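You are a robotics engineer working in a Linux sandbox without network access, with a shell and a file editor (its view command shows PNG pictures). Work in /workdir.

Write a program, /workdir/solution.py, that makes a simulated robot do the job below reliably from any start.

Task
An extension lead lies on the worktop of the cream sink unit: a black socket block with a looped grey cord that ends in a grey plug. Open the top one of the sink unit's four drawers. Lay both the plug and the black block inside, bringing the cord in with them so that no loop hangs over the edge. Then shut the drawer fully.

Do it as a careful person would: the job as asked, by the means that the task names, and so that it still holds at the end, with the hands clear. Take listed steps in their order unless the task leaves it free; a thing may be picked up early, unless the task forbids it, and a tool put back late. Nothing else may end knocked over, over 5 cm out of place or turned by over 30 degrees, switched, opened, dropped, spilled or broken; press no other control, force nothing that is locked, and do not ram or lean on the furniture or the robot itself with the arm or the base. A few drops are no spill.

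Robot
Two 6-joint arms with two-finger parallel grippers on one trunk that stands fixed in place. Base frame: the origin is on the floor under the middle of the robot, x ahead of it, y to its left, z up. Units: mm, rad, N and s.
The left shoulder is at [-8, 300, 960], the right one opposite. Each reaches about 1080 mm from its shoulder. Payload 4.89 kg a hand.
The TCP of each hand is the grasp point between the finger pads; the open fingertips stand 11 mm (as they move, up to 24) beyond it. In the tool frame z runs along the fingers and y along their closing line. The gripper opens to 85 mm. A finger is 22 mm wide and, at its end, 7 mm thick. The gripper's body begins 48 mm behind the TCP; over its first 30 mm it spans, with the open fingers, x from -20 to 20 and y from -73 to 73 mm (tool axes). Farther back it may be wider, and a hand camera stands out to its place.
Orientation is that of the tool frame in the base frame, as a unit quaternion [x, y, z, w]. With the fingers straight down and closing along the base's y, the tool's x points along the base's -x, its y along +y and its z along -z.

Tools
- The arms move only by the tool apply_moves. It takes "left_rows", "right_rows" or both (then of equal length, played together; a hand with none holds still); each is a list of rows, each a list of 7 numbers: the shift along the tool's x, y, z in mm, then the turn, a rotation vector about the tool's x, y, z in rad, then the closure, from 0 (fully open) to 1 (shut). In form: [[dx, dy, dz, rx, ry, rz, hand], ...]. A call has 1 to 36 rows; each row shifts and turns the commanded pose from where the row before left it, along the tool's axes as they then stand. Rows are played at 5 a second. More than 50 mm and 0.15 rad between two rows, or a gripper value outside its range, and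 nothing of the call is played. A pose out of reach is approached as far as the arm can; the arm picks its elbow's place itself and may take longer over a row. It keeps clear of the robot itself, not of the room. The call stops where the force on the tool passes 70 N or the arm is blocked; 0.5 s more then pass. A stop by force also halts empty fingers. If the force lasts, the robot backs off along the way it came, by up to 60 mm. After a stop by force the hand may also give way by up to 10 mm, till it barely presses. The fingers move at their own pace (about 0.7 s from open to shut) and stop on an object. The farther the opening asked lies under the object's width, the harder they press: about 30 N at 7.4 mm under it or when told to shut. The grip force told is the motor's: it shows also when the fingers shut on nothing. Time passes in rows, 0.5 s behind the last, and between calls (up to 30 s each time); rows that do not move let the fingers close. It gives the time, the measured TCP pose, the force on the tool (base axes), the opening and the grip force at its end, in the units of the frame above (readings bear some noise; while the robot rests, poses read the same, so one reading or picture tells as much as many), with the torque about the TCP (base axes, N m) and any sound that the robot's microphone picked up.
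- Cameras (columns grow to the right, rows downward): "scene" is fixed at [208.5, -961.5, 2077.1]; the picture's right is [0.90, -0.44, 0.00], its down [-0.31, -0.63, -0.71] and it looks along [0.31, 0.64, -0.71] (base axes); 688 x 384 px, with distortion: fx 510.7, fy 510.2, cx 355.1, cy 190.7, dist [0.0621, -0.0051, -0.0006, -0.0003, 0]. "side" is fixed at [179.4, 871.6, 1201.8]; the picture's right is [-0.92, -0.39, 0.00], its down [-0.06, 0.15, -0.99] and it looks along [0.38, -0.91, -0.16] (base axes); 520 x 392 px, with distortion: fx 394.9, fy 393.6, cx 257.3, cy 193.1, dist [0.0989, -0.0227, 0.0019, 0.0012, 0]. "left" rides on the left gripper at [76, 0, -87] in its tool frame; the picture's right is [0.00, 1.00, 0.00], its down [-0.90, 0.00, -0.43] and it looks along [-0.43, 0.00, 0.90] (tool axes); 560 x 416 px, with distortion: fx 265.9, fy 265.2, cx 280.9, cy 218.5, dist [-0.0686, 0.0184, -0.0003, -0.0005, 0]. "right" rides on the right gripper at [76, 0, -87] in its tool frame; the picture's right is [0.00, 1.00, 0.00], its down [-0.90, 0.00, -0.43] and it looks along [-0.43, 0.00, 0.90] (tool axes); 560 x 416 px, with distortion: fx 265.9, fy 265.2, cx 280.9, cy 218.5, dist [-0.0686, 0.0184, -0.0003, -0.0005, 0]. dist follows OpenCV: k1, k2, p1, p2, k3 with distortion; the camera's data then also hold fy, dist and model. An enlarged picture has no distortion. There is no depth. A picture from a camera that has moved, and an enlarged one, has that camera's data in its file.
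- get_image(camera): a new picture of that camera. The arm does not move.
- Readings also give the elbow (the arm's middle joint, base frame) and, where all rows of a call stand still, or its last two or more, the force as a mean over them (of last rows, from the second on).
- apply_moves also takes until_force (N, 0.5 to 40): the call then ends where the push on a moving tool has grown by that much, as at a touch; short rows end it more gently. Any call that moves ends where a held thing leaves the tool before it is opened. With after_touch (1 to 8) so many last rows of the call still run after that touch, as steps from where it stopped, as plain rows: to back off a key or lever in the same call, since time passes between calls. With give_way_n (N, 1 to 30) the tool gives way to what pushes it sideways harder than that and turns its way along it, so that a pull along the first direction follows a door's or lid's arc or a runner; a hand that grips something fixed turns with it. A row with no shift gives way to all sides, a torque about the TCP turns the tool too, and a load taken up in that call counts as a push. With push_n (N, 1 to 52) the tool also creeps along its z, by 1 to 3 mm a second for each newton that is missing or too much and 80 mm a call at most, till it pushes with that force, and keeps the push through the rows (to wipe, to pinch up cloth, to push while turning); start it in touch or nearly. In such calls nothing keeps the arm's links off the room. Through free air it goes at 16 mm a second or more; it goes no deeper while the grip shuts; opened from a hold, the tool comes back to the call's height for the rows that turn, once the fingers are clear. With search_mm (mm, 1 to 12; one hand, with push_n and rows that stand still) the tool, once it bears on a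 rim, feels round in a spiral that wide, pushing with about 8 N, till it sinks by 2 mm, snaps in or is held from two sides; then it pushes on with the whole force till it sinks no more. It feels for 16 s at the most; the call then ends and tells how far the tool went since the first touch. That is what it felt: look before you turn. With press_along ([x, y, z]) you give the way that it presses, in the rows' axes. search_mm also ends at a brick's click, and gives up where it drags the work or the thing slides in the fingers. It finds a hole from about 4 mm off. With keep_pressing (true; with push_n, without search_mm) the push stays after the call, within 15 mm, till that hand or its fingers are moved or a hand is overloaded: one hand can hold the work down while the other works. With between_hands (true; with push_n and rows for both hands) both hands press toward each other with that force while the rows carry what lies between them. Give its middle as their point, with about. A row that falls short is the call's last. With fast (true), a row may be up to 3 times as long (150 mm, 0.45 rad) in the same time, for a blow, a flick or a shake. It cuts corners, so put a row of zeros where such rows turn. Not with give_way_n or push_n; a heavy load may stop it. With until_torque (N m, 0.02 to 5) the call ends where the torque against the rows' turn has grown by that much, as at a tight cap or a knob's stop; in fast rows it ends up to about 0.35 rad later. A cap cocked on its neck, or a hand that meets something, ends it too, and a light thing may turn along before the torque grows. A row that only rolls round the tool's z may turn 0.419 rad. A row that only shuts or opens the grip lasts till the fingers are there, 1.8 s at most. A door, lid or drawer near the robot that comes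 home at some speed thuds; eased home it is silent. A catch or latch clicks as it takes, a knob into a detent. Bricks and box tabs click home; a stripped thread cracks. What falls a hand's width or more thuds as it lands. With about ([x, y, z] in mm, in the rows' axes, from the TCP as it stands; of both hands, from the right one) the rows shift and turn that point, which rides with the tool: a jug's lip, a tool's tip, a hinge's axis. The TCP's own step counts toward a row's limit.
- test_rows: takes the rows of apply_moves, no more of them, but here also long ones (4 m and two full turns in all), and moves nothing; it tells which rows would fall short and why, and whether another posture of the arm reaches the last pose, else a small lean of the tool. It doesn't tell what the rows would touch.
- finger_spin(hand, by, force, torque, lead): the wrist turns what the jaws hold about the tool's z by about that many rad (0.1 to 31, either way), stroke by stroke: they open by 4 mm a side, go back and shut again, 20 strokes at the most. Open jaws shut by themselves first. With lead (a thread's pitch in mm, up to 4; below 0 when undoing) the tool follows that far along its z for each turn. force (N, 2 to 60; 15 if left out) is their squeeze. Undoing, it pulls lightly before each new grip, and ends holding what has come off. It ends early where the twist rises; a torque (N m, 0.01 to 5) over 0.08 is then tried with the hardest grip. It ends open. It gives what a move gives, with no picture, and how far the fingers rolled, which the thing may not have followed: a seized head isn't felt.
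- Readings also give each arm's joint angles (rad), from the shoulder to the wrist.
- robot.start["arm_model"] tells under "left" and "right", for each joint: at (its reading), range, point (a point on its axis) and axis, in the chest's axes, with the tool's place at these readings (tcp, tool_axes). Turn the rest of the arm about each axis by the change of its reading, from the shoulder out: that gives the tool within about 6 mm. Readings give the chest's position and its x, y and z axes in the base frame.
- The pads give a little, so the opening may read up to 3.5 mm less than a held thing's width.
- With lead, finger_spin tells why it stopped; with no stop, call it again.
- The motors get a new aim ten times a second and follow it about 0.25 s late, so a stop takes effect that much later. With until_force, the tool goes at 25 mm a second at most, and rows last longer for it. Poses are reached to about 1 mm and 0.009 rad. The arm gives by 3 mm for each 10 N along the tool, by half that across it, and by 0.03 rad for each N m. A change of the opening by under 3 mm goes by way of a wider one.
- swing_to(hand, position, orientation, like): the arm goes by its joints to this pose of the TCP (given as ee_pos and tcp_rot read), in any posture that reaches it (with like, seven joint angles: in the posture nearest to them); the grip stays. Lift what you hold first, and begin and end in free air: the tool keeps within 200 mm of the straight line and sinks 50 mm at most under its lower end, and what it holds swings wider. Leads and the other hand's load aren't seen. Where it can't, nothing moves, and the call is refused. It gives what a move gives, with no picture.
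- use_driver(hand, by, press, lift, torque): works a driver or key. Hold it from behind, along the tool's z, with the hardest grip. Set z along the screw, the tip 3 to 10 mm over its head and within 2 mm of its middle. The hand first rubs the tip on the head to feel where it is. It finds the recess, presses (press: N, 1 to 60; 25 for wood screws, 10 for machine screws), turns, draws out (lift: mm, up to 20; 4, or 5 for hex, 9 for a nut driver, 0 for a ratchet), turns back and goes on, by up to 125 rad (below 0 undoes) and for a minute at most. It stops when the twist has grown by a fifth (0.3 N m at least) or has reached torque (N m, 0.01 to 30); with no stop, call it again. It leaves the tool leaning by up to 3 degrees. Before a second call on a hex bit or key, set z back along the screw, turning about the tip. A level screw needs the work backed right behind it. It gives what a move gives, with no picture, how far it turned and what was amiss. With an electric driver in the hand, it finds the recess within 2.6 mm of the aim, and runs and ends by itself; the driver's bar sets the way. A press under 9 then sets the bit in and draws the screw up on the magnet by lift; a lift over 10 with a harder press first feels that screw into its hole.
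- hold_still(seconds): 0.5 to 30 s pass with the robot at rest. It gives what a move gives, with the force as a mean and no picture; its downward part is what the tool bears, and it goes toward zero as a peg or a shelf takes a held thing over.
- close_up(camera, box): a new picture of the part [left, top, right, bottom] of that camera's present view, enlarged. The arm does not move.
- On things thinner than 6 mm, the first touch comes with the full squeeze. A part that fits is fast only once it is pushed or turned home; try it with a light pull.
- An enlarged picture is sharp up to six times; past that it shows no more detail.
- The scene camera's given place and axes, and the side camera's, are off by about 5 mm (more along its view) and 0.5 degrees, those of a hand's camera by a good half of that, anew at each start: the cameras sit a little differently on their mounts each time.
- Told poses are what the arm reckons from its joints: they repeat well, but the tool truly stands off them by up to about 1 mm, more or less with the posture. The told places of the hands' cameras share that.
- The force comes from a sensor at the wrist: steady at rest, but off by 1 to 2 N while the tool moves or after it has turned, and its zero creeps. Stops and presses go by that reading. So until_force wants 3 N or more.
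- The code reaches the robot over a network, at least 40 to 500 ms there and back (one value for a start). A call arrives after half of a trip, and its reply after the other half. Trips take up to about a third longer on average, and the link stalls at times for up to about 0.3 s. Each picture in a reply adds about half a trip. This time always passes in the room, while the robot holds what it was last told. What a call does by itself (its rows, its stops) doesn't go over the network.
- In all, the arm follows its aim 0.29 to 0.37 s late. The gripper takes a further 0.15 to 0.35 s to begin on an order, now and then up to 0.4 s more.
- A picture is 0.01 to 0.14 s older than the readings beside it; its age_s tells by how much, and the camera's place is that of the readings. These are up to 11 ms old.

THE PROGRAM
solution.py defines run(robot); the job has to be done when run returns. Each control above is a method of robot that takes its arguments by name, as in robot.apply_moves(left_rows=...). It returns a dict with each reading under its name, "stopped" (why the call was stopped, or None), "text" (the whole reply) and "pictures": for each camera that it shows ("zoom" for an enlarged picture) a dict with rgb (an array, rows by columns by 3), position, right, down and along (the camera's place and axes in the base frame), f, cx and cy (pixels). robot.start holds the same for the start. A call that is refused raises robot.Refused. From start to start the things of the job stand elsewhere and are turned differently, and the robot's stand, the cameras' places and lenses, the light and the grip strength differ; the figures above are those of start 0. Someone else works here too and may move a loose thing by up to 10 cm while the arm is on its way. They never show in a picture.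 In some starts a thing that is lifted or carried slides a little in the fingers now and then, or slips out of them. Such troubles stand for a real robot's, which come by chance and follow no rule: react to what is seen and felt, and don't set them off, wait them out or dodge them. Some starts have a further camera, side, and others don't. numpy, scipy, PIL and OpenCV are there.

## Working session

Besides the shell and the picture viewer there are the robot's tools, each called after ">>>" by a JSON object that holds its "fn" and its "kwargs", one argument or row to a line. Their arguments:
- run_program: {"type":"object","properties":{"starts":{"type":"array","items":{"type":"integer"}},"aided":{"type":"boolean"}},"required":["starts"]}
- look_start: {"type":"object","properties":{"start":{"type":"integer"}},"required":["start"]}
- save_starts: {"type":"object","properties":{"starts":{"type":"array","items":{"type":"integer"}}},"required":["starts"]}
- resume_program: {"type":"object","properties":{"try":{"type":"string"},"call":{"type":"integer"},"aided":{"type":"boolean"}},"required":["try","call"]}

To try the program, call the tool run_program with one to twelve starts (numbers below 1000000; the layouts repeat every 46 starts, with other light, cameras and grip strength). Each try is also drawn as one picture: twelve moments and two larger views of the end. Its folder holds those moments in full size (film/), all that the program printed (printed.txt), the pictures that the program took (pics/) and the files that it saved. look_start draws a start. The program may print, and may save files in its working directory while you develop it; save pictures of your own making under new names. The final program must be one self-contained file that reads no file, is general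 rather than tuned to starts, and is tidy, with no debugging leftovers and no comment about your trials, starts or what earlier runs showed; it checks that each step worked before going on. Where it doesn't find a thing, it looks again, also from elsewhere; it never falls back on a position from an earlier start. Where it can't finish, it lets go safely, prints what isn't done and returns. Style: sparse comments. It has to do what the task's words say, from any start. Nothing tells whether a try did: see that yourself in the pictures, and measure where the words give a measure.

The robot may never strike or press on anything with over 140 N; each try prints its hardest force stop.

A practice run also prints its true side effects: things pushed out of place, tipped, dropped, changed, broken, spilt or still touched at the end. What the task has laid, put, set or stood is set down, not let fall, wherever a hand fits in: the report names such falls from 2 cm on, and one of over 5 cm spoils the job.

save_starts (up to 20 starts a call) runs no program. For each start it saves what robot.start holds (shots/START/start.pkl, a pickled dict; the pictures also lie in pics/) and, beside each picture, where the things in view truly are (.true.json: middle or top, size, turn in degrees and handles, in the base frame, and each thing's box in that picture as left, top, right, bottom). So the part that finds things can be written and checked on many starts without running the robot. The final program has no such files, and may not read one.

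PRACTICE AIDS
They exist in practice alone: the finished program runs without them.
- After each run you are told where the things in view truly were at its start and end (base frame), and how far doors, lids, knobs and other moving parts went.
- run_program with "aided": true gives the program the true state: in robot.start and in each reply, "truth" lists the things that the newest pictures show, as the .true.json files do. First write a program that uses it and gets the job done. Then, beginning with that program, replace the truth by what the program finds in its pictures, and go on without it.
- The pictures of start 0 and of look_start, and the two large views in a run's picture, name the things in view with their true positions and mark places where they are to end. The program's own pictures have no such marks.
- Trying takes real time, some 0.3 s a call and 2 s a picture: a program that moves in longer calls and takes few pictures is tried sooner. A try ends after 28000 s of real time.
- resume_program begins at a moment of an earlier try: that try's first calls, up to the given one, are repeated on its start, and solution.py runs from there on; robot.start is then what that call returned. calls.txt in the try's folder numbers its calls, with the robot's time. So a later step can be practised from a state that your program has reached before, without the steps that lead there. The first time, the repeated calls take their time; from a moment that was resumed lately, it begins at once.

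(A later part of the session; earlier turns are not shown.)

```bash
cd /workdir/dev; cat f3_scene.py
```

```text
# ---------------------------------------------------------------- what is where, and what can be done

HOVER = 110.0
NOWHERE = np.array([[0.0, 0.0, -1000.0]])
Move = namedtuple("Move", "name grasp down")


def coloured_things(pictures, sink_unit):
    """Columns over whatever coloured thing stands on the worktop."""
    def colourful(picture):
        colour = cv2.GaussianBlur(picture.rgb.astype(np.float32), (0, 0), 1.5) + 8
        colour /= np.median(colour[picture.grey > 0.7], 0)
        return colour.max(2) / colour.min(2)

    plane = sink_unit.grid((20, 590), (TOP_END + 20, SINK_V[0]), TOP_Z + 40, 8.0)
    values = carve(pictures, sink_unit, plane, colourful)
    mask = (values > 1.35).sum(0) > 0.6 * np.isfinite(values).sum(0)
    mask = cv2.morphologyEx(mask.astype(np.uint8), cv2.MORPH_OPEN, np.ones((4, 4))) > 0
    return np.vstack([plane[mask] + UP * z for z in range(-30, 125, 15)] + [NOWHERE])


class Scene:
    def __init__(self, sink_unit, others):
        self.unit, self.others = sink_unit, others
        self.ends, self.sure = {"block": None, "plug": None}, {"block": 0.36, "plug": 0.48}
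        self.chains, self.pictures = [], []

    @property
    def cord(self):
        return np.vstack(self.chains + [thing.place for thing in self.ends.values() if thing] or [NOWHERE])

    def block_gap(self, points):
        return self.ends["block"].gap_to(points) if self.ends["block"] else np.full(points.shape[:-1], np.inf)

    def plug_gap(self, points):
        return np.linalg.norm(points - (self.ends["plug"].place if self.ends["plug"] else NOWHERE[0]), axis=-1) - 24

    def is_in(self, name):
        thing = self.ends[name]
        return bool(thing and within(self.unit.from_base(thing.place), (self.unit.front, INNER_U[1]),
                                     (-INNER_V, INNER_V), (FLOOR_Z, RIM_Z + 5)))

    def offer(self, name, thing, sure):
        if sure > self.sure[name]:
            self.ends[name], self.sure[name] = thing, sure

    def plug_in(self, pictures, level, room):
        def weight(points):
            free = (self.block_gap(points) > 8) & (self.others.query(points)[0] > 15)
            return free * room(points) * (1 - 0.005 * np.abs(points[..., 2] - level - 24))

        place, sure = find_plug(pictures, self.unit, level + np.arange(12, 75, 5), weight)
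        return place + UP * max(level + 24 - place[2], 0), sure

    def read(self, pictures, level):
        """Adds what the pictures show of the lead on the worktop or in the drawer, by that surface's level."""
        self.pictures += pictures
        if level == TOP_Z:
            self.others = cKDTree(coloured_things(pictures, self.unit))
            ground, around = ((-40, 620), (-340, 560)), ((-70, 590), (-430, 600), (TOP_Z - 4, TOP_Z + 160))
        else:
            ground = ((self.unit.front - 10, 100), (-INNER_V - 10, INNER_V + 10))
            around = ((self.unit.front - 90, 200), (-INNER_V - 110, INNER_V + 110), (FLOOR_Z - 2, TOP_Z + 90))

        def room(points):
            return within(self.unit.from_base(points), *around)

        def free(points):
            return room(points) & (self.block_gap(points) > 0) & (self.others.query(points, distance_upper_bound=20)[0] > 12)

        self.offer("block", *find_block(pictures, self.unit, self.unit.grid(*ground, level + 23, 5.0)))
        chains = [chain for chain in find_cord(pictures, self.unit, np.arange(*around[2], 3.0), free)
                  if within(self.unit.from_base(chain), *ground).any()
                  and (len(chain) > 10 or np.median(self.block_gap(chain * [1, 1, 0] + UP * (level + 23))) > 0)]
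        near_cord = cKDTree(np.vstack([chain for chain in self.chains + chains if len(chain) > 6] + [NOWHERE]))
        place, sure = self.plug_in(pictures, level, lambda points: room(points) * np.interp(
            near_cord.query(points)[0], (70, 130), (1, 0.75)))
        self.offer("plug", Pose(place, turn(UP, cord_exit(pictures, place, chains))), sure)
        ends = [thing.place for thing in self.ends.values() if thing]
        self.chains = attached(self.chains + chains, ends + [NOWHERE])

    # ------------------------------------------------------------ room for the hands

    def fits(self, hand, pose, gap, mind_block=False):
        spheres = arm_spheres(hand, pose, gap)
        if not spheres:
            return False
        points, radii = spheres
        gaps = np.minimum(self.unit.gap_to(points), self.others.query(points)[0] - 12)
        gaps = (np.minimum(gaps, self.block_gap(points)) if mind_block else gaps) - radii
        return gaps[:10].min() > 1.5 and gaps[10:].min() > 8

    def way_out(self, hand, pose, gap):
        """The pose that a hand backs off to before it rises."""
        return next((pose.backed(back) for back in (45, 30, 15) if self.fits(hand, pose.backed(back), gap)
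                     and self.fits(hand, pose.backed(back).shifted(50 * UP), gap)), pose)

    def best_grasps(self, hand, grasps, mind_block, count=24):
        grasps, good = [grasp for grasp in grasps if posture(hand, grasp.pose)], []
        cord = self.cord[self.plug_gap(self.cord) > 0]
        for grasp in grasps:
            grasp.cost += 0.7 * cord_in_way(grasp, cord)
        for grasp in sorted(grasps, key=lambda grasp: grasp.cost):
            stages = ((0, grasp.gap), (0, grasp.width), (50, grasp.gap), (HOVER, grasp.gap))
            if (all(self.fits(hand, grasp.pose.backed(back), gap, mind_block) for back, gap in stages)
                    and sum(np.linalg.norm(grasp.pose.turn_to(other.pose)) < 0.1 for other in good) < 2
                    and parking(hand, [grasp.pose])[0] > 25):
                good.append(grasp)
                if len(good) == count:
                    break
        return good

    def grasps_of(self, hand, name):
        thing = self.ends[name]
        if not thing or name == "plug" and not within(self.unit.from_base(thing.place), (32, TOP_BACK), (TOP_END + 18, 1000)):
            return []
        return self.best_grasps(hand, block_grasps(thing) if name == "block" else plug_grasps(thing), name != "block")

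    # ------------------------------------------------------------ laying the ends in

    def set_down(self, hand, grasp, name, place, spin):
        """Cost and pose of the hand that sets an end down at a place in the drawer, turned by spin."""
        thing, start = self.ends[name], posture(hand, grasp.pose)[0]
        lowest = thing.to_base(BLOCK_SHAPE)[:, 2].min() if name == "block" else thing.place[2] - 24
        level = TOP_Z if abs(lowest - TOP_Z) < 10 else lowest
        pose = grasp.pose.turned(UP, spin, thing.place).shifted((place - thing.place) * [1, 1, 0] + UP * (FLOOR_Z - level))
        if name == "plug":
            upright = np.cross(pose.axes[:, 2], -UP)
            lean = np.degrees(np.arcsin(np.linalg.norm(upright)))
            options = [(abs(more) / 40 + abs(lean - back) / 60, pose.turned(upright + 1e-6, back).turned(UP, more))
                       for back in (lean, lean / 2) for more in (0, 20, -20, 40, -40)]
        else:
            x, y, _ = grasp.pose.axes.T
            pads = max(np.vstack([thing.axes.T, -thing.axes.T]), key=lambda axis: axis @ y)
            pose = pose.turned(pose.axes[:, 0], np.degrees(np.arcsin(np.cross(y, pads) @ x)))
            options = [(abs(more) / 25, pose.turned(UP, more)) for more in (0, 12, -12, 25, -25)]
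        for cost, pose in sorted(options, key=lambda option: option[0]):
            if (all(self.fits(hand, near, grasp.let_go) for near in (pose, pose.backed(30), pose.shifted(60 * UP)))
                    and abs(posture(hand, pose)[0] - start) < 180):
                return grasp.cost + cost, Move(name, grasp, pose)
        return np.inf, None

    def cheapest(self, jobs, layouts):
        """Cost, each hand's move and the cord's place for the best layout; jobs tells each hand its end."""
        grasps, best = {hand: self.grasps_of(hand, name) for hand, name in jobs.items()}, (np.inf, None, None)
        if not all(grasps.values()):
            return best
        for cost, ends, cord in sorted(layouts(), key=lambda layout: layout[0])[:60]:
            if cost + sum(own[0].cost for own in grasps.values()) > min(best[0], 100):
                break
            options = [sorted((self.set_down(hand, grasp, name, *ends[name]) for grasp in grasps[hand]),
                              key=lambda option: option[0])[:6] for hand, name in jobs.items()]
            for picked in product(*options):
                total, moves = cost + sum(own for own, _ in picked), dict(zip(jobs, (move for _, move in picked)))
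                if total < best[0] and all(hands_apart(dict(zip(moves, poses))) > 25 for poses in zip(*(
                        (move.grasp.pose, move.grasp.pose.backed(HOVER), move.down) for move in moves.values()))):
                    best = total, moves, cord
        return best

    def plan(self, names):
        """Each hand's move for laying these ends in, and where the cord will go; None if no way is found."""
        block, plug = self.ends.values()
        if not all(self.ends[name] for name in names):
            return None
        if len(names) == 2:
            order = names if (block.place - plug.place) @ self.unit.v > 0 else names[::-1]
            best = self.cheapest(dict(zip(HANDS, order)), lambda: layouts_for_both(self.unit, block, plug.place, self.cord))
        else:
            name, = names
            other = block.to_base(BLOCK_SHAPE) if name == "plug" and block else plug.place[None] if plug else NOWHERE
            best = min((self.cheapest({hand: name}, lambda: layouts_for_one(self.unit, name, self.ends[name], other))
                        for hand in HANDS), key=lambda option: option[0])
        note("plan", self, cost=best[0], moves=best[1] and [(h, m.name, m.grasp.cost, m.grasp.width, np.degrees(np.arccos(-m.grasp.pose.axes[2, 2])), self.unit.from_base(m.down.place)) for h, m in best[1].items()])
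        return best[1] and best[1:]

    def way_clear(self):
        """The level shift that draws the cord out from beside or under other things before it is lifted."""
        others, cord = cKDTree(self.others.data[self.others.data[:, 2] > 0, :2]), self.cord

        def crowding(shift):
            return sum((np.maximum(60 - others.query((cord + k * shift)[:, :2])[0], 0) ** 2).sum() for k in (0.2, 0.5, 1))

        if not crowding(np.zeros(3)):
            return np.zeros(3)
        return min((-110 * turn(UP, a) @ self.unit.u for a in (0, 20, -20, 40, -40, 60, -60)), key=crowding)

    def feed_in(self, downs, cord):
        """Poses over the drawer that tip the cord's far part in ahead of the hands, under the worktop's edge."""
        middle = np.mean([pose.place for pose in downs.values()], 0)
        length = max(np.sort((cord - middle) @ self.unit.u)[-3:].mean() + 40, 50)
        room = TOP_FRONT - self.unit.from_base(middle)[0] - 10
        most_back = max(min(self.unit.from_base(pose.place)[0] for pose in downs.values()) - self.unit.front - 20, 0)

        def tipped(degrees, back, z):
            return {hand: pose.turned(self.unit.v, degrees, middle).shifted(UP * (z - middle[2]) - back * self.unit.u)
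                    for hand, pose in downs.items()}

        for rise in (70, 130, 190) if length > room else ():
            back = min(max(np.sqrt(max(length ** 2 - rise ** 2, 0)) - room, 0), most_back)
            for share in (1.0, 0.6, 0.3):
                first = share * min(np.degrees(np.arcsin(min((rise + 100) / length, 1))), 50)
                second = share * np.degrees(np.arcsin(min(150 / length, 0.5)))
                stages = [tipped(0.5 * first, back, TOP_Z + rise), tipped(first, back, TOP_Z + rise),
                          tipped(second, 0, TOP_Z + 25), tipped(0.25 * second, 0, middle[2] + 45)]
                if all(hands_apart(stage) > 20 and all(self.fits(hand, stage[hand], 70) for hand in stage) for stage in stages):
                    note("feed", self, length=length, room=room, rise=rise, back=back, first=first, second=second)
                    return stages
        return [tipped(0, 0, TOP_Z + 70), tipped(0, 0, middle[2] + 45)]

    # ------------------------------------------------------------ the cord

    def beyond_walls(self, points):
        """How far points lie over or beyond the drawer's walls or the worktop's edge; below zero inside."""
        u, v, z = self.unit.from_base(points).T
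        walls = np.maximum(self.unit.front - u, np.abs(v) - INNER_V) - np.interp(z, (RIM_Z - 25, RIM_Z - 10), (14, -2))
        return np.where(z > ROOF_Z + 15, np.maximum(walls, u - TOP_FRONT + 10), walls)

    def stray(self, ceiling, shunned):
        """The worst stretch of cord that is out of the drawer or stands over the ceiling: its chain and its points."""
        worst = 0.0, None
        for chain in self.chains:
            beyond, above = self.beyond_walls(chain), chain[:, 2] - ceiling
            amount = np.where(beyond > 0, 200 + beyond, above) * (cKDTree(shunned).query(chain)[0] > 40)
            runs, count = ndimage.label(amount > 0)
            for run in range(1, count + 1):
                indices = np.flatnonzero(runs == run)
                indices = indices[np.argsort(-amount[indices])]
                if len(indices) > 2 and amount[indices[0]] > worst[0]:
                    worst = amount[indices[0]], (chain, indices)
        return worst[1]

    def tuck_aims(self, chain, indices):
        """Where in the drawer the middle of a stray stretch should go, with a cost for each choice."""
        peak = self.unit.from_base(chain[indices[0]])
        if self.beyond_walls(chain[indices[:1]])[0] > 0:
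            return [(0.0, np.clip(peak, (self.unit.front + 80, 80 - INNER_V, 0), (-80, INNER_V - 80, 0)))]
        near = self.unit.from_base(chain[max(indices[0] - 10, 0):indices[0] + 11])
        aside = np.append(np.linalg.eigh(np.cov(near[:, :2].T))[1][:, 0], 0)
        leaning = (peak - near[[0, -1]].mean(0)) @ aside
        return [(-side * np.clip(leaning, -30, 30) / 20, peak * [1, 1, 0] + side * (peak[2] - FLOOR_Z) * aside) for side in (1, -1)]

    def plan_tuck(self, chain, indices):
        """The hand, its grasp on a stray stretch of cord, and the pose low in the drawer where it lets go."""
        places, best = drawer_places(self.unit), (np.inf, None)
        costs = np.min([cost + np.linalg.norm(places - aim, axis=1) / 30 for cost, aim in self.tuck_aims(chain, indices)], 0)
        picks = indices[np.argsort(np.abs(indices - indices[0]))][::max(2, len(indices) // 10)]
        for hand in HANDS:
            grasps = [grasp for k in picks if self.plug_gap(chain[k]) > 20
                      for grasp in cord_grasps(chain, k, abs(k - indices[0]) / 6)]
            for grasp in self.best_grasps(hand, grasps, True, 8):
                upright = frame(-UP, grasp.pose.axes[:, 1])
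                for k in np.argsort(costs)[:200]:
                    place = self.unit.to_base(places[k]) + (FLOOR_Z + 36) * UP
                    if grasp.cost + costs[k] >= best[0]:
                        break
                    for pose in (Pose(place, upright), Pose(place, grasp.pose.axes)):
                        if (all(self.fits(hand, pose.shifted(up * UP), grasp.gap, True) for up in (0, 50, 110))
                                and parking(hand, [grasp.pose, pose])[0] > 25):
                            best = grasp.cost + costs[k], (hand, grasp, pose)
                            break
        return best[1]

    def plan_pull(self, name, shunned):
        """The hand, its grasp on the cord near an end that cannot be taken, and the pose that draws it into reach."""
        thing, cord, best = self.ends[name], self.cord, (np.inf, None)
        side = 1 if name == "block" else -1
        if thing:
            start, place = thing.to_base((75 if name == "block" else 25, 0, 0)), thing.place
        else:
            start = place = cord[np.argmax(side * cord @ self.unit.v)]
        u, v, _ = self.unit.from_base(place)
        aim = self.unit.to_base((np.clip(u - 200, 130, 250), np.clip(v, -170, 270), place[2]))
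        shift = min(np.linalg.norm(aim - place), 200) * unit(aim - place)
        spots = sorted(((np.linalg.norm(chain[k] - start), chain, k) for chain in self.chains for k in range(1, len(chain), 3)
                        if np.linalg.norm(shunned - chain[k], axis=1).min() > 40 and self.plug_gap(chain[k]) > 20), key=lambda spot: spot[0])
        for first in range(0, len(spots), 8):
            for hand in HANDS:
                grasps = [grasp for far, chain, k in spots[first:first + 8] for grasp in cord_grasps(chain, k, far / 40)]
                for grasp in self.best_grasps(hand, grasps, True, 8):
                    pose = grasp.pose.shifted(shift + 8 * UP)
                    if grasp.cost < best[0] and all(self.fits(hand, grasp.pose.shifted(k * shift + 8 * UP), grasp.gap)
                                                    for k in (0.3, 0.6, 1)):
                        best = grasp.cost, (hand, grasp, pose)
            if best[1]:
                return best[1]
        return None
```

```bash
cd /workdir/dev; cat g_job.py z_dbg.py
```

```text
# ---------------------------------------------------------------- the job

class Trouble(Exception):
    pass


# Camera places and targets (u, v, z) for the left and the right hand.
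TOP_VIEWS = [(((-90, 440, 1370), (220, 280, 910)), ((-90, 30, 1370), (220, 30, 910))),
             (((-20, 150, 1370), (260, 170, 910)), ((-20, -250, 1340), (220, -120, 910))),
             (((170, 300, 1330), (290, 200, 910)), ((170, -90, 1330), (290, -30, 910)))]
WIDE_VIEWS = [(((60, 620, 1380), (300, 480, 910)), ((-60, -420, 1300), (200, -260, 910))),
              (((200, 460, 1380), (320, 480, 910)), ((200, -330, 1300), (300, -240, 910))),
              (((-40, 300, 1250), (280, 330, 910)), ((-40, -110, 1250), (280, -110, 910)))]


def drawer_views(front):
    middle = front / 2
    return [(((20, 330, 1200), (middle, 110, 800)), ((20, -90, 1230), (middle, -60, 800))),
            (((middle - 40, 120, 1230), (middle - 10, 80, 800)), ((middle - 40, -300, 1200), (middle - 10, -100, 800))),
            (((front - 40, 240, 1170), (middle + 60, 90, 800)), ((front - 40, -140, 1170), (middle + 60, -60, 800)))]


class Job:
    def __init__(self, robot):
        self.body = Body(robot)
        self.unit = self.scene = self.handle_grip = None
        self.uncalibrated = []
        self.shunned, self.laid = NOWHERE, False

    # ------------------------------------------------------------ looking

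    def calibrate(self, pictures):
        self.unit, self.body.slack, share = fit_unit(pictures, self.unit, self.body.slack)
        return share

    def find_unit(self):
        self.body.closure = {hand: 0.0 for hand in HANDS}
        for x, yaw, lean in ((520, 0, 8), (480, 25, 20), (480, -25, 20)):
            axes = turn(UP, yaw) @ turn((0, 1, 0), -lean) @ DOWN
            self.body.travel({hand: Pose(np.array([x, -230, 1330]) * MIRROR[hand], axes) for hand in HANDS})
            self.uncalibrated += [self.body.picture(hand) for hand in HANDS]
            self.unit = search_unit(self.uncalibrated)
            if self.calibrate(self.uncalibrated) > 0.75:
                return
        raise Trouble("the sink unit was not found")

    def pictures_from(self, stops):
        pictures = []
        for poses in stops:
            self.body.closure.update({hand: 0.0 for hand in poses})
            self.body.travel(poses)
            pictures += [self.body.picture(hand) for hand in poses]
        if self.uncalibrated:
            self.calibrate(self.uncalibrated + pictures)
            self.uncalibrated = []
        for picture in pictures:
            picture.correct(self.body.slack[picture.hand])
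            picture.balance(self.unit)
        return pictures

    def look(self):
        """Looks for the lead, in more and more places until both ends are found."""
        rounds = [(TOP_VIEWS, TOP_Z), (drawer_views(self.unit.front), FLOOR_Z)][::-1 if self.laid else 1]
        scene = None
        for views, level in rounds + [(WIDE_VIEWS, TOP_Z)]:
            pictures = self.pictures_from({hand: view_pose(hand, *self.unit.to_base(view), self.unit.u)
                                           for hand, view in zip(HANDS, pair)} for pair in views)
            scene = self.scene = scene or Scene(self.unit, self.scene.others if self.scene else cKDTree(NOWHERE))
            scene.read(pictures, level)
            note("look", self, level=level, sure=scene.sure, at=[self.unit.from_base(t.place) if t else None for t in scene.ends.values()], cord=len(scene.cord) * 8, top=scene.cord[:, 2].max(), _pics=[p.n for p in pictures])
            if all(scene.ends.values()) and (level == TOP_Z or scene.cord[:, 2].max() < TOP_Z):
                break

    # ------------------------------------------------------------ the drawer

    def handle_pose(self, travel, twist):
        lean = np.interp(travel, (40, 150, 300), (70, 40, 32))
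        return Pose(self.unit.to_base((-travel, 0, HANDLE_Z)), self.unit.axes @ turn((0, 1, 0), -lean) @ DOWN @ twist)

    def handle_way(self, travel, twist):
        """The poses by which a hand comes down to the handle."""
        grasp = self.handle_pose(travel, twist)
        return [grasp.backed(55).shifted(110 * UP), grasp.backed(55), grasp.backed(35), grasp]

    def handle_ease(self, hand, pose, travel):
        """How far an arm at the handle keeps from its limits, the furniture and the other arm."""
        if not posture(hand, pose):
            return -1.0
        points, radii = arm_spheres(hand, pose, 38)
        span = np.linalg.norm(points[-1] - SHOULDER * MIRROR[hand])
        return min(10 * (Unit(*self.unit.pose, travel).gap_to(points) - radii)[10:].min(), span - 230, 800 - span,
                   hands_apart({hand: pose, OTHER[hand]: Pose(HOME * MIRROR[OTHER[hand]], DOWN)}) - 25)

    def choose_handle_grip(self):
        """Picks the hand and its twist that can draw the drawer out farthest; gives that travel."""
        travels = np.arange(FULL_TRAVEL - 12, -25, -25).clip(0)[::-1]
        corners = [self.unit.to_base([(-out - 20, 0, 0), (PANEL_U[0] - out, 298, 0), (PANEL_U[0] - out, -298, 0)]) for out in travels]
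        travels, best = travels[np.min(corners, 1)[:, 0] > PLATFORM_X + 24], (0.0, 0.0, None)
        for hand, roll, slant in product(HANDS, (90, -90), (0, 20, -20, 40, -40)):
            twist, least = turn(UP, roll) @ turn((0, 1, 0), slant), 30.0
            for travel in travels:
                eases = [self.handle_ease(hand, pose, travel) for pose in self.handle_way(travel, twist)]
                least = min(least, min(eases) if travel == 0 else eases[-1])
                if least > 0 and min(eases) > 0:
                    best = max(best, (travel + min(least, *eases) - abs(slant) / 2, travel, (hand, twist)),
                               key=lambda option: option[0])
        if best[1] < 200:
            raise Trouble("the drawer is out of reach")
        self.handle_grip = best[2]
        return best[1]

    def take_handle(self):
        """Grips the handle, feeling for it a little nearer and farther if the fingers come up empty."""
        body, (hand, twist) = self.body, self.handle_grip
        body.go_home()
        body.closure[hand] = closure_for(38)
        body.travel({hand: self.handle_way(self.unit.travel, twist)[0]})
        for off in (0, -14, 14):
            *way, grasp = self.handle_way(max(self.unit.travel + off, 0), twist)[1:]
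            body.go(hand, *way)
            body.go(hand, grasp, until_force=10)
            body.grip({hand: 0})
            if 7 < body.gap(hand) < 17:
                return
            body.grip({hand: 38})
        self.leave_handle()
        raise Trouble("the drawer's handle could not be gripped")

    def slide(self, goal, **options):
        (hand, twist), start = self.handle_grip, self.unit.travel
        stops = np.linspace(start, goal, int(abs(goal - start) / 25) + 2)[1:]
        free = self.body.go(hand, *(self.handle_pose(stop, twist) for stop in stops), **options)
        self.unit.travel = -self.unit.from_base(self.body.pose(hand).place)[0]
        return free and self.body.gap(hand) > 7

    def leave_handle(self):
        hand = self.handle_grip[0]
        self.body.grip({hand: 38})
        clear = self.body.pose(hand).backed(55)
        self.body.go(hand, clear, clear.shifted(110 * UP))
        self.body.go_home()

    def open_drawer(self):
        goal = self.choose_handle_grip()
        for _ in range(3):
            self.take_handle()
            done = self.slide(goal, step=27)
            self.leave_handle()
            note("opened", self, travel=self.unit.travel, hand=self.handle_grip[0], twist=np.degrees(Rotation.from_matrix(self.handle_grip[1]).as_euler("ZYX")))
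            if done:
                return
        if self.unit.travel < 200:
            raise Trouble("the drawer did not open")

    def shut_drawer(self):
        """Eases the drawer home and feels where its front ends up; tells whether it is shut."""
        body, (hand, twist) = self.body, self.handle_grip
        self.take_handle()
        if self.slide(12, step=26, until_force=22):
            body.grip({hand: 22})
            body.go(hand, self.handle_pose(-FRONT_TOUCH - 8, twist), step=3, until_force=14)
            self.unit.travel = FRONT_TOUCH - self.unit.from_base(body.pose(hand).place)[0]
        note("shut", self, travel=self.unit.travel, force=body.now[hand + "_contact_force"])
        self.leave_handle()
        return self.unit.travel < 3

    # ------------------------------------------------------------ taking and letting go

    def over(self, hand, pose):
        inward = unit((SHOULDER * MIRROR[hand] - pose.place) * [1, 1, 0])
        pose = pose.backed(HOVER)
        return in_reach(hand, pose.shifted(60 * inward + UP * max(130, 1130 - pose.place[2])))

    def holds(self, hand, grasp):
        return self.body.gap(hand) > 0.4 * grasp.width

    def withdraw(self, gaps):
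        """Opens hands to these gaps and lifts them clear."""
        self.body.grip(gaps)
        ways = {hand: self.scene.way_out(hand, self.body.pose(hand), gap) for hand, gap in gaps.items()}
        self.body.follow({hand: [pose, in_reach(hand, pose.shifted(UP * max(1130 - pose.place[2], 0)))]
                          for hand, pose in ways.items()}, step=25)

    def take(self, grasps):
        """Closes hands that hover over their grasps; withdraws them all unless each holds what it should."""
        body, there = self.body, True
        body.closure.update({hand: closure_for(grasp.gap) for hand, grasp in grasps.items()})
        body.follow({hand: [grasp.pose.backed(HOVER - 15), grasp.pose.backed(55)] for hand, grasp in grasps.items()}, step=25)
        for hand, grasp in grasps.items():
            body.go(hand, grasp.pose.backed(-grasp.deeper), step=5, until_force=5)
            there = there and within(grasp.pose.from_base(body.pose(hand).place), (-7, 7), (-7, 7), (-7, 20))
        if there:
            body.grip({hand: 0 for hand in grasps})
        note("take", self, there=there, short=[g.pose.from_base(body.pose(h).place)[2] for h, g in grasps.items()], want=[g.width for g in grasps.values()])
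        if there and all(self.holds(hand, grasp) and abs(body.gap(hand) - grasp.width) < 14 for hand, grasp in grasps.items()):
            return True
        self.withdraw({hand: grasp.gap for hand, grasp in grasps.items()})
        return False

    def lower(self, hand, pose, beyond):
        """Lowers what a hand holds until it rests, at most by beyond under the pose."""
        for force in (3, 6, 10):
            if self.body.go(hand, pose.shifted(10 * UP), step=5, until_force=force):
                self.body.go(hand, pose.shifted(-beyond * UP), step=1.6, until_force=3)
            if self.body.pose(hand).place[2] < pose.place[2] + 3 * force + 3:
                break
        note("down", self, hand=hand, z=self.body.pose(hand).place[2] - pose.place[2])

    # ------------------------------------------------------------ the plug and the block

    def close_look(self, moves):
        """Brings the hands over their grasps and looks again; tells whether the ends lie as they were seen."""
        scene = self.scene
        for hand, move in moves.items() if len(moves) == 1 else ():
            self.body.make_room(hand, [move.grasp.pose.backed(HOVER), move.grasp.pose, move.down])
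        pictures = self.pictures_from([{hand: self.over(hand, move.grasp.pose) for hand, move in moves.items()},
                                       {hand: move.grasp.pose.backed(HOVER) for hand, move in moves.items()}])
        same = True
        for name, grasp, _ in moves.values():
            old = scene.ends[name]
            u, v, z = self.unit.from_base(old.place)
            if name == "block":
                new, sure = find_block(pictures, self.unit, self.unit.grid((u - 150, u + 150), (v - 150, v + 150), TOP_Z + 23, 5.0))
                if new and np.linalg.norm(new.place - old.place) < 20:
                    new, sure = max((fit_block(pictures + scene.pictures, self.unit, block, (6, 4, 4)) for block in (old, new)),
                                    key=lambda fit: fit[1])
                alike = new and np.linalg.norm(old.turn_to(new)) < 0.17
            else:
                place, sure = scene.plug_in(pictures, TOP_Z, lambda points: np.linalg.norm(points - old.place, axis=-1) < 150)
                new, alike = Pose(place, old.axes), True
            note("close", self, name=name, sure=sure, shift=new and new.place - old.place, turn=new and np.degrees(old.turn_to(new)))
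            if sure < 0.3 or np.linalg.norm(new.place - old.place) > 25:
                scene.ends[name], same = None, False
                continue
            spin = wrapped(azimuth(new.axes[:, 0]) - azimuth(old.axes[:, 0]))
            grasp.pose = grasp.pose.turned(UP, spin, old.place).shifted((new.place - old.place) * [1, 1, name == "block"])
            scene.ends[name], same = new, same and alike
        return same

    def slide_clear(self, moves):
        """Draws the held ends along the worktop where the cord might hook something; gives their poses on it."""
        starts, shift = {hand: self.body.pose(hand) for hand in moves}, self.scene.way_clear()
        shares = {hand: np.clip((self.unit.from_base(pose.place)[0] - 70) / 110, 0, 1) for hand, pose in starts.items()}
        slid = {hand: pose.shifted(shares[hand] * shift + 6 * UP) for hand, pose in starts.items()}
        note("clear", self, shift=shift)
        if not shift.any() or hands_apart(slid) < 20 or not all(self.scene.fits(hand, slid[hand], moves[hand].grasp.width) for hand in moves):
            return starts
        self.body.follow({hand: [pose.shifted(6 * UP), slid[hand]] for hand, pose in starts.items()}, step=10)
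        return {hand: self.body.pose(hand).shifted(-6 * UP) for hand in moves}

    def carry(self, moves, cord):
        """Carries the held ends into the drawer, or back where one slips over the worktop, and sets them down."""
        body, scene = self.body, self.scene
        downs = {hand: move.down for hand, move in moves.items()}
        starts = self.slide_clear(moves)
        stages = [{hand: in_reach(hand, pose.shifted(40 * UP)) for hand, pose in starts.items()},
                  *scene.feed_in(downs, cord), {hand: pose.shifted(30 * UP) for hand, pose in downs.items()}]
        done, held = 0, list(moves)
        while done < len(stages) and held:
            step = 25 if 0 < done < len(stages) - 1 else 12
            free = body.travel({hand: stages[done][hand] for hand in held}, step=step)
            lost = [hand for hand in held if not self.holds(hand, moves[hand].grasp)]
            held = [hand for hand in held if hand not in lost]
            note("stage", self, done=done, lost=lost, pic=done in (0, 1, 2) or bool(lost))
            done += free
            if downs is not starts and (any(self.unit.from_base(body.pose(hand).place)[0] > TOP_FRONT + 20 for hand in lost)
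                                        or not (free or lost)):
                stages, downs, done = stages[:max(done, 1)][::-1], starts, 0
            elif not (free or lost):
                break
            if lost:
                self.withdraw({hand: moves[hand].grasp.gap for hand in lost})
                for hand in held:
                    body.make_room(hand, [body.pose(hand), downs[hand]])
        self.laid = self.laid or downs is not starts
        for hand in held:
            on_switch = moves[hand].name == "block" and scene.ends["block"].axes[2, 2] < -0.85
            self.lower(hand, downs[hand], -1 if on_switch else 14)
        if held:
            self.withdraw({hand: moves[hand].grasp.let_go for hand in held})

    def lay_in(self, names):
        """Tries to lay these ends in the drawer; tells whether there was a way to try."""
        plan = self.scene.plan(names)
        for last in (False, True) if plan else ():
            moves, cord = plan
            if self.close_look(moves) or last and all(self.scene.ends[name] for name in names):
                if self.take({hand: move.grasp for hand, move in moves.items()}):
                    self.carry(moves, cord)
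                return True
            self.body.travel({hand: self.over(hand, move.grasp.pose) for hand, move in moves.items()})
            plan = self.scene.plan(names)
            if not plan:
                return True
        return False

    # ------------------------------------------------------------ the cord

    def move_cord(self, hand, grasp, down):
        body = self.body
        body.make_room(hand, [grasp.pose.backed(HOVER), grasp.pose, down])
        body.closure[hand] = closure_for(grasp.gap)
        body.travel({hand: self.over(hand, grasp.pose)})
        body.travel({hand: grasp.pose.backed(HOVER)})
        note("cord", self, hand=hand, at=self.unit.from_base(grasp.pose.place), to=self.unit.from_base(down.place), cost=grasp.cost)
        if not self.take({hand: grasp}):
            self.shunned = np.vstack([self.shunned, grasp.pose.to_base((0, 0, 15))])
            return
        start = body.pose(hand)
        for rise in range(8, 200, 12):
            way = [start.shifted(rise * UP), down.shifted(UP * max(start.place[2] + rise - down.place[2], 0))]
            if all(self.scene.fits(hand, way[0].toward(way[1], share).shifted(-8 * UP), CORD_WIDTH) for share in np.linspace(0.1, 1, 10)):
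                break
        if body.go(hand, *way, step=15, until_force=25):
            body.go(hand, down, step=15, until_force=10)
        note("moved", self, pic=True, off=body.pose(hand).place - down.place)
        self.withdraw({hand: grasp.let_go})

    def bring_in(self, names):
        if self.lay_in(names):
            return
        for name in sorted(names, key=lambda name: any(self.scene.grasps_of(hand, name) for hand in HANDS)):
            pull = self.scene.plan_pull(name, self.shunned)
            if pull:
                return self.move_cord(*pull)
        raise Trouble("no hand can get at the " + " and the ".join(names))

    def run(self):
        self.find_unit()
        self.open_drawer()
        flattened = jams = 0
        for _ in range(14):
            self.look()
            outside = [name for name in self.scene.ends if not self.scene.is_in(name)]
            if outside:
                self.bring_in(outside)
                continue
            stray = self.scene.stray(ROOF_Z - 12 if flattened < 3 else np.inf, self.shunned)
            tuck = stray and self.scene.plan_tuck(*stray)
            if tuck:
                flattened += self.scene.beyond_walls(stray[0][stray[1]]).max() <= 0
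                self.move_cord(*tuck)
            elif self.shut_drawer():
                return
            else:
                if jams == 2:
                    raise Trouble("the drawer jams before it is shut")
                self.open_drawer()
                flattened, jams, self.shunned = 0, jams + 1, NOWHERE
        raise Trouble("the lead is not all inside, and the drawer is not shut")


def run(robot):
    try:
        Job(robot).run()
    except Trouble as trouble:
        print("Not done:", trouble)


import pickle as _pickle, time as _time
np.set_printoptions(precision=1, suppress=True, linewidth=200)
_LOG = []
_T0 = _time.time()
_JOB = []
def _fmt(v):
    if isinstance(v, (float, np.floating)): return '%.2f' % v if abs(v) < 10 else '%.0f' % v
    if isinstance(v, np.ndarray): return '[' + ' '.join('%.0f' % k for k in v.ravel()) + ']'
    if isinstance(v, Pose): return _fmt(v.place)
    if isinstance(v, (list, tuple)): return '(' + ' '.join(map(_fmt, v)) + ')'
    if isinstance(v, dict): return ' '.join(k[0] + _fmt(x) for k, x in v.items())
    return str(v)
def _say(*a):
    with open('log.txt', 'a') as f: print(*a, file=f)
def note(what, job, pic=False, **kw):
    if not _JOB:
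        if VERBOSE: print(what, *[k + '=' + _fmt(v) for k, v in kw.items() if k[0] != '_'])
        return
    job = _JOB[0]; b = job.body; s = job.scene
    T = {t['name']: t for t in b.now.get('truth') or []}
    extra = ''
    if what in ('look', 'opened', 'shut'):
        extra = 'TRUE ' + ' '.join([_fmt(job.unit.from_base(T[k]['centre'])) for k in ('extension block', 'extension plug') if k in T and what == 'look']
            + ['top%d' % T[k]['top_z'] for k in ('extension lead',) if k in T and what == 'look'] + ['out%.1f' % T[k]['now'] for k in ('top sink unit drawer',) if k in T])
    sw = T.get('extension block switch')
    if sw and sw['now'] > -9.5: extra += ' SWITCH %.1f' % sw['now']
    _say('%3.0f' % b.now['t'], what, *[k + '=' + _fmt(v) for k, v in kw.items() if k[0] != '_'], 'gaps %.0f %.0f' % (b.gap('left'), b.gap('right')), extra)
    def plain(v):
        if isinstance(v, Pose): return ('pose', v.place, v.axes)
        if isinstance(v, dict): return {k: plain(x) for k, x in v.items()}
        if isinstance(v, (list, tuple)): return [plain(x) for x in v]
        return v if isinstance(v, (np.ndarray, float, int, str, np.floating)) else None
    _LOG.append(dict(what=what, t=b.now['t'], unit=(job.unit.pose, job.unit.travel), slack=dict(b.slack), ends=s and plain(s.ends), others=s and s.others.data,
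                     chains=s and s.chains, kw=plain(kw), hands={h: plain(b.pose(h)) for h in HANDS}, truth=b.now.get('truth'), npic=len(_PICS),
                     pics=kw.get('_pics')))
    _pickle.dump(_LOG, open('log.pkl', 'wb'))
    if pic and PICS:
        b.robot.get_image(camera='scene')
_init = Job.__init__
def _known(self, robot):
    _init(self, robot); _JOB.append(self)
Job.__init__ = _known
_PICS = []
_picture = Body.picture
def _numbered(self, hand):
    p = _picture(self, hand); p.n = len(_PICS); _PICS.append(hand)
    np.save('free%03d.npy' % p.n, np.packbits(p.free))
    return p
Body.picture = _numbered
_play = Body.play
def _told(self, rows, **options):
    ok = _play(self, rows, **options)
    if not ok and not ('as was asked' in self.now['stopped'] and options.get('until_force', 0) < 7):
        _say('   stopped:', self.now['stopped'][:110], _fmt({h: (np.array(self.now[h + '_contact_force']), _JOB[0].unit.from_base(self.pose(h).place)) for h in rows}))
    for line in self.now['text'].split('\n'):
        if 'leant' in line or 'thud' in line or 'click' in line or 'sound' in line or 'heard' in line:
            _say('   TEXT', line[:120], {h: self.now[h + '_joint angles'] for h in rows} if 'leant' in line else '')
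    return ok
Body.play = _told
_follow = Body.follow
def _checked(self, ways, **options):
    ok = _follow(self, ways, **options)
    if not self.now['stopped']:
        for h, w in ways.items():
            off = np.linalg.norm(self.pose(h).place - w[-1].place), np.linalg.norm(self.pose(h).turn_to(w[-1]))
            if off[0] > 5 or off[1] > 0.05:
                _say('   SHORT %.0f' % self.now['t'], h, _fmt(off), _fmt(w[-1].place), [l[:150] for l in self.now['text'].split('\n') if ': ' not in l[:32] or 'short' in l or 'reach' in l][:3])
    return ok
Body.follow = _checked
VERBOSE = True
PICS = True
```

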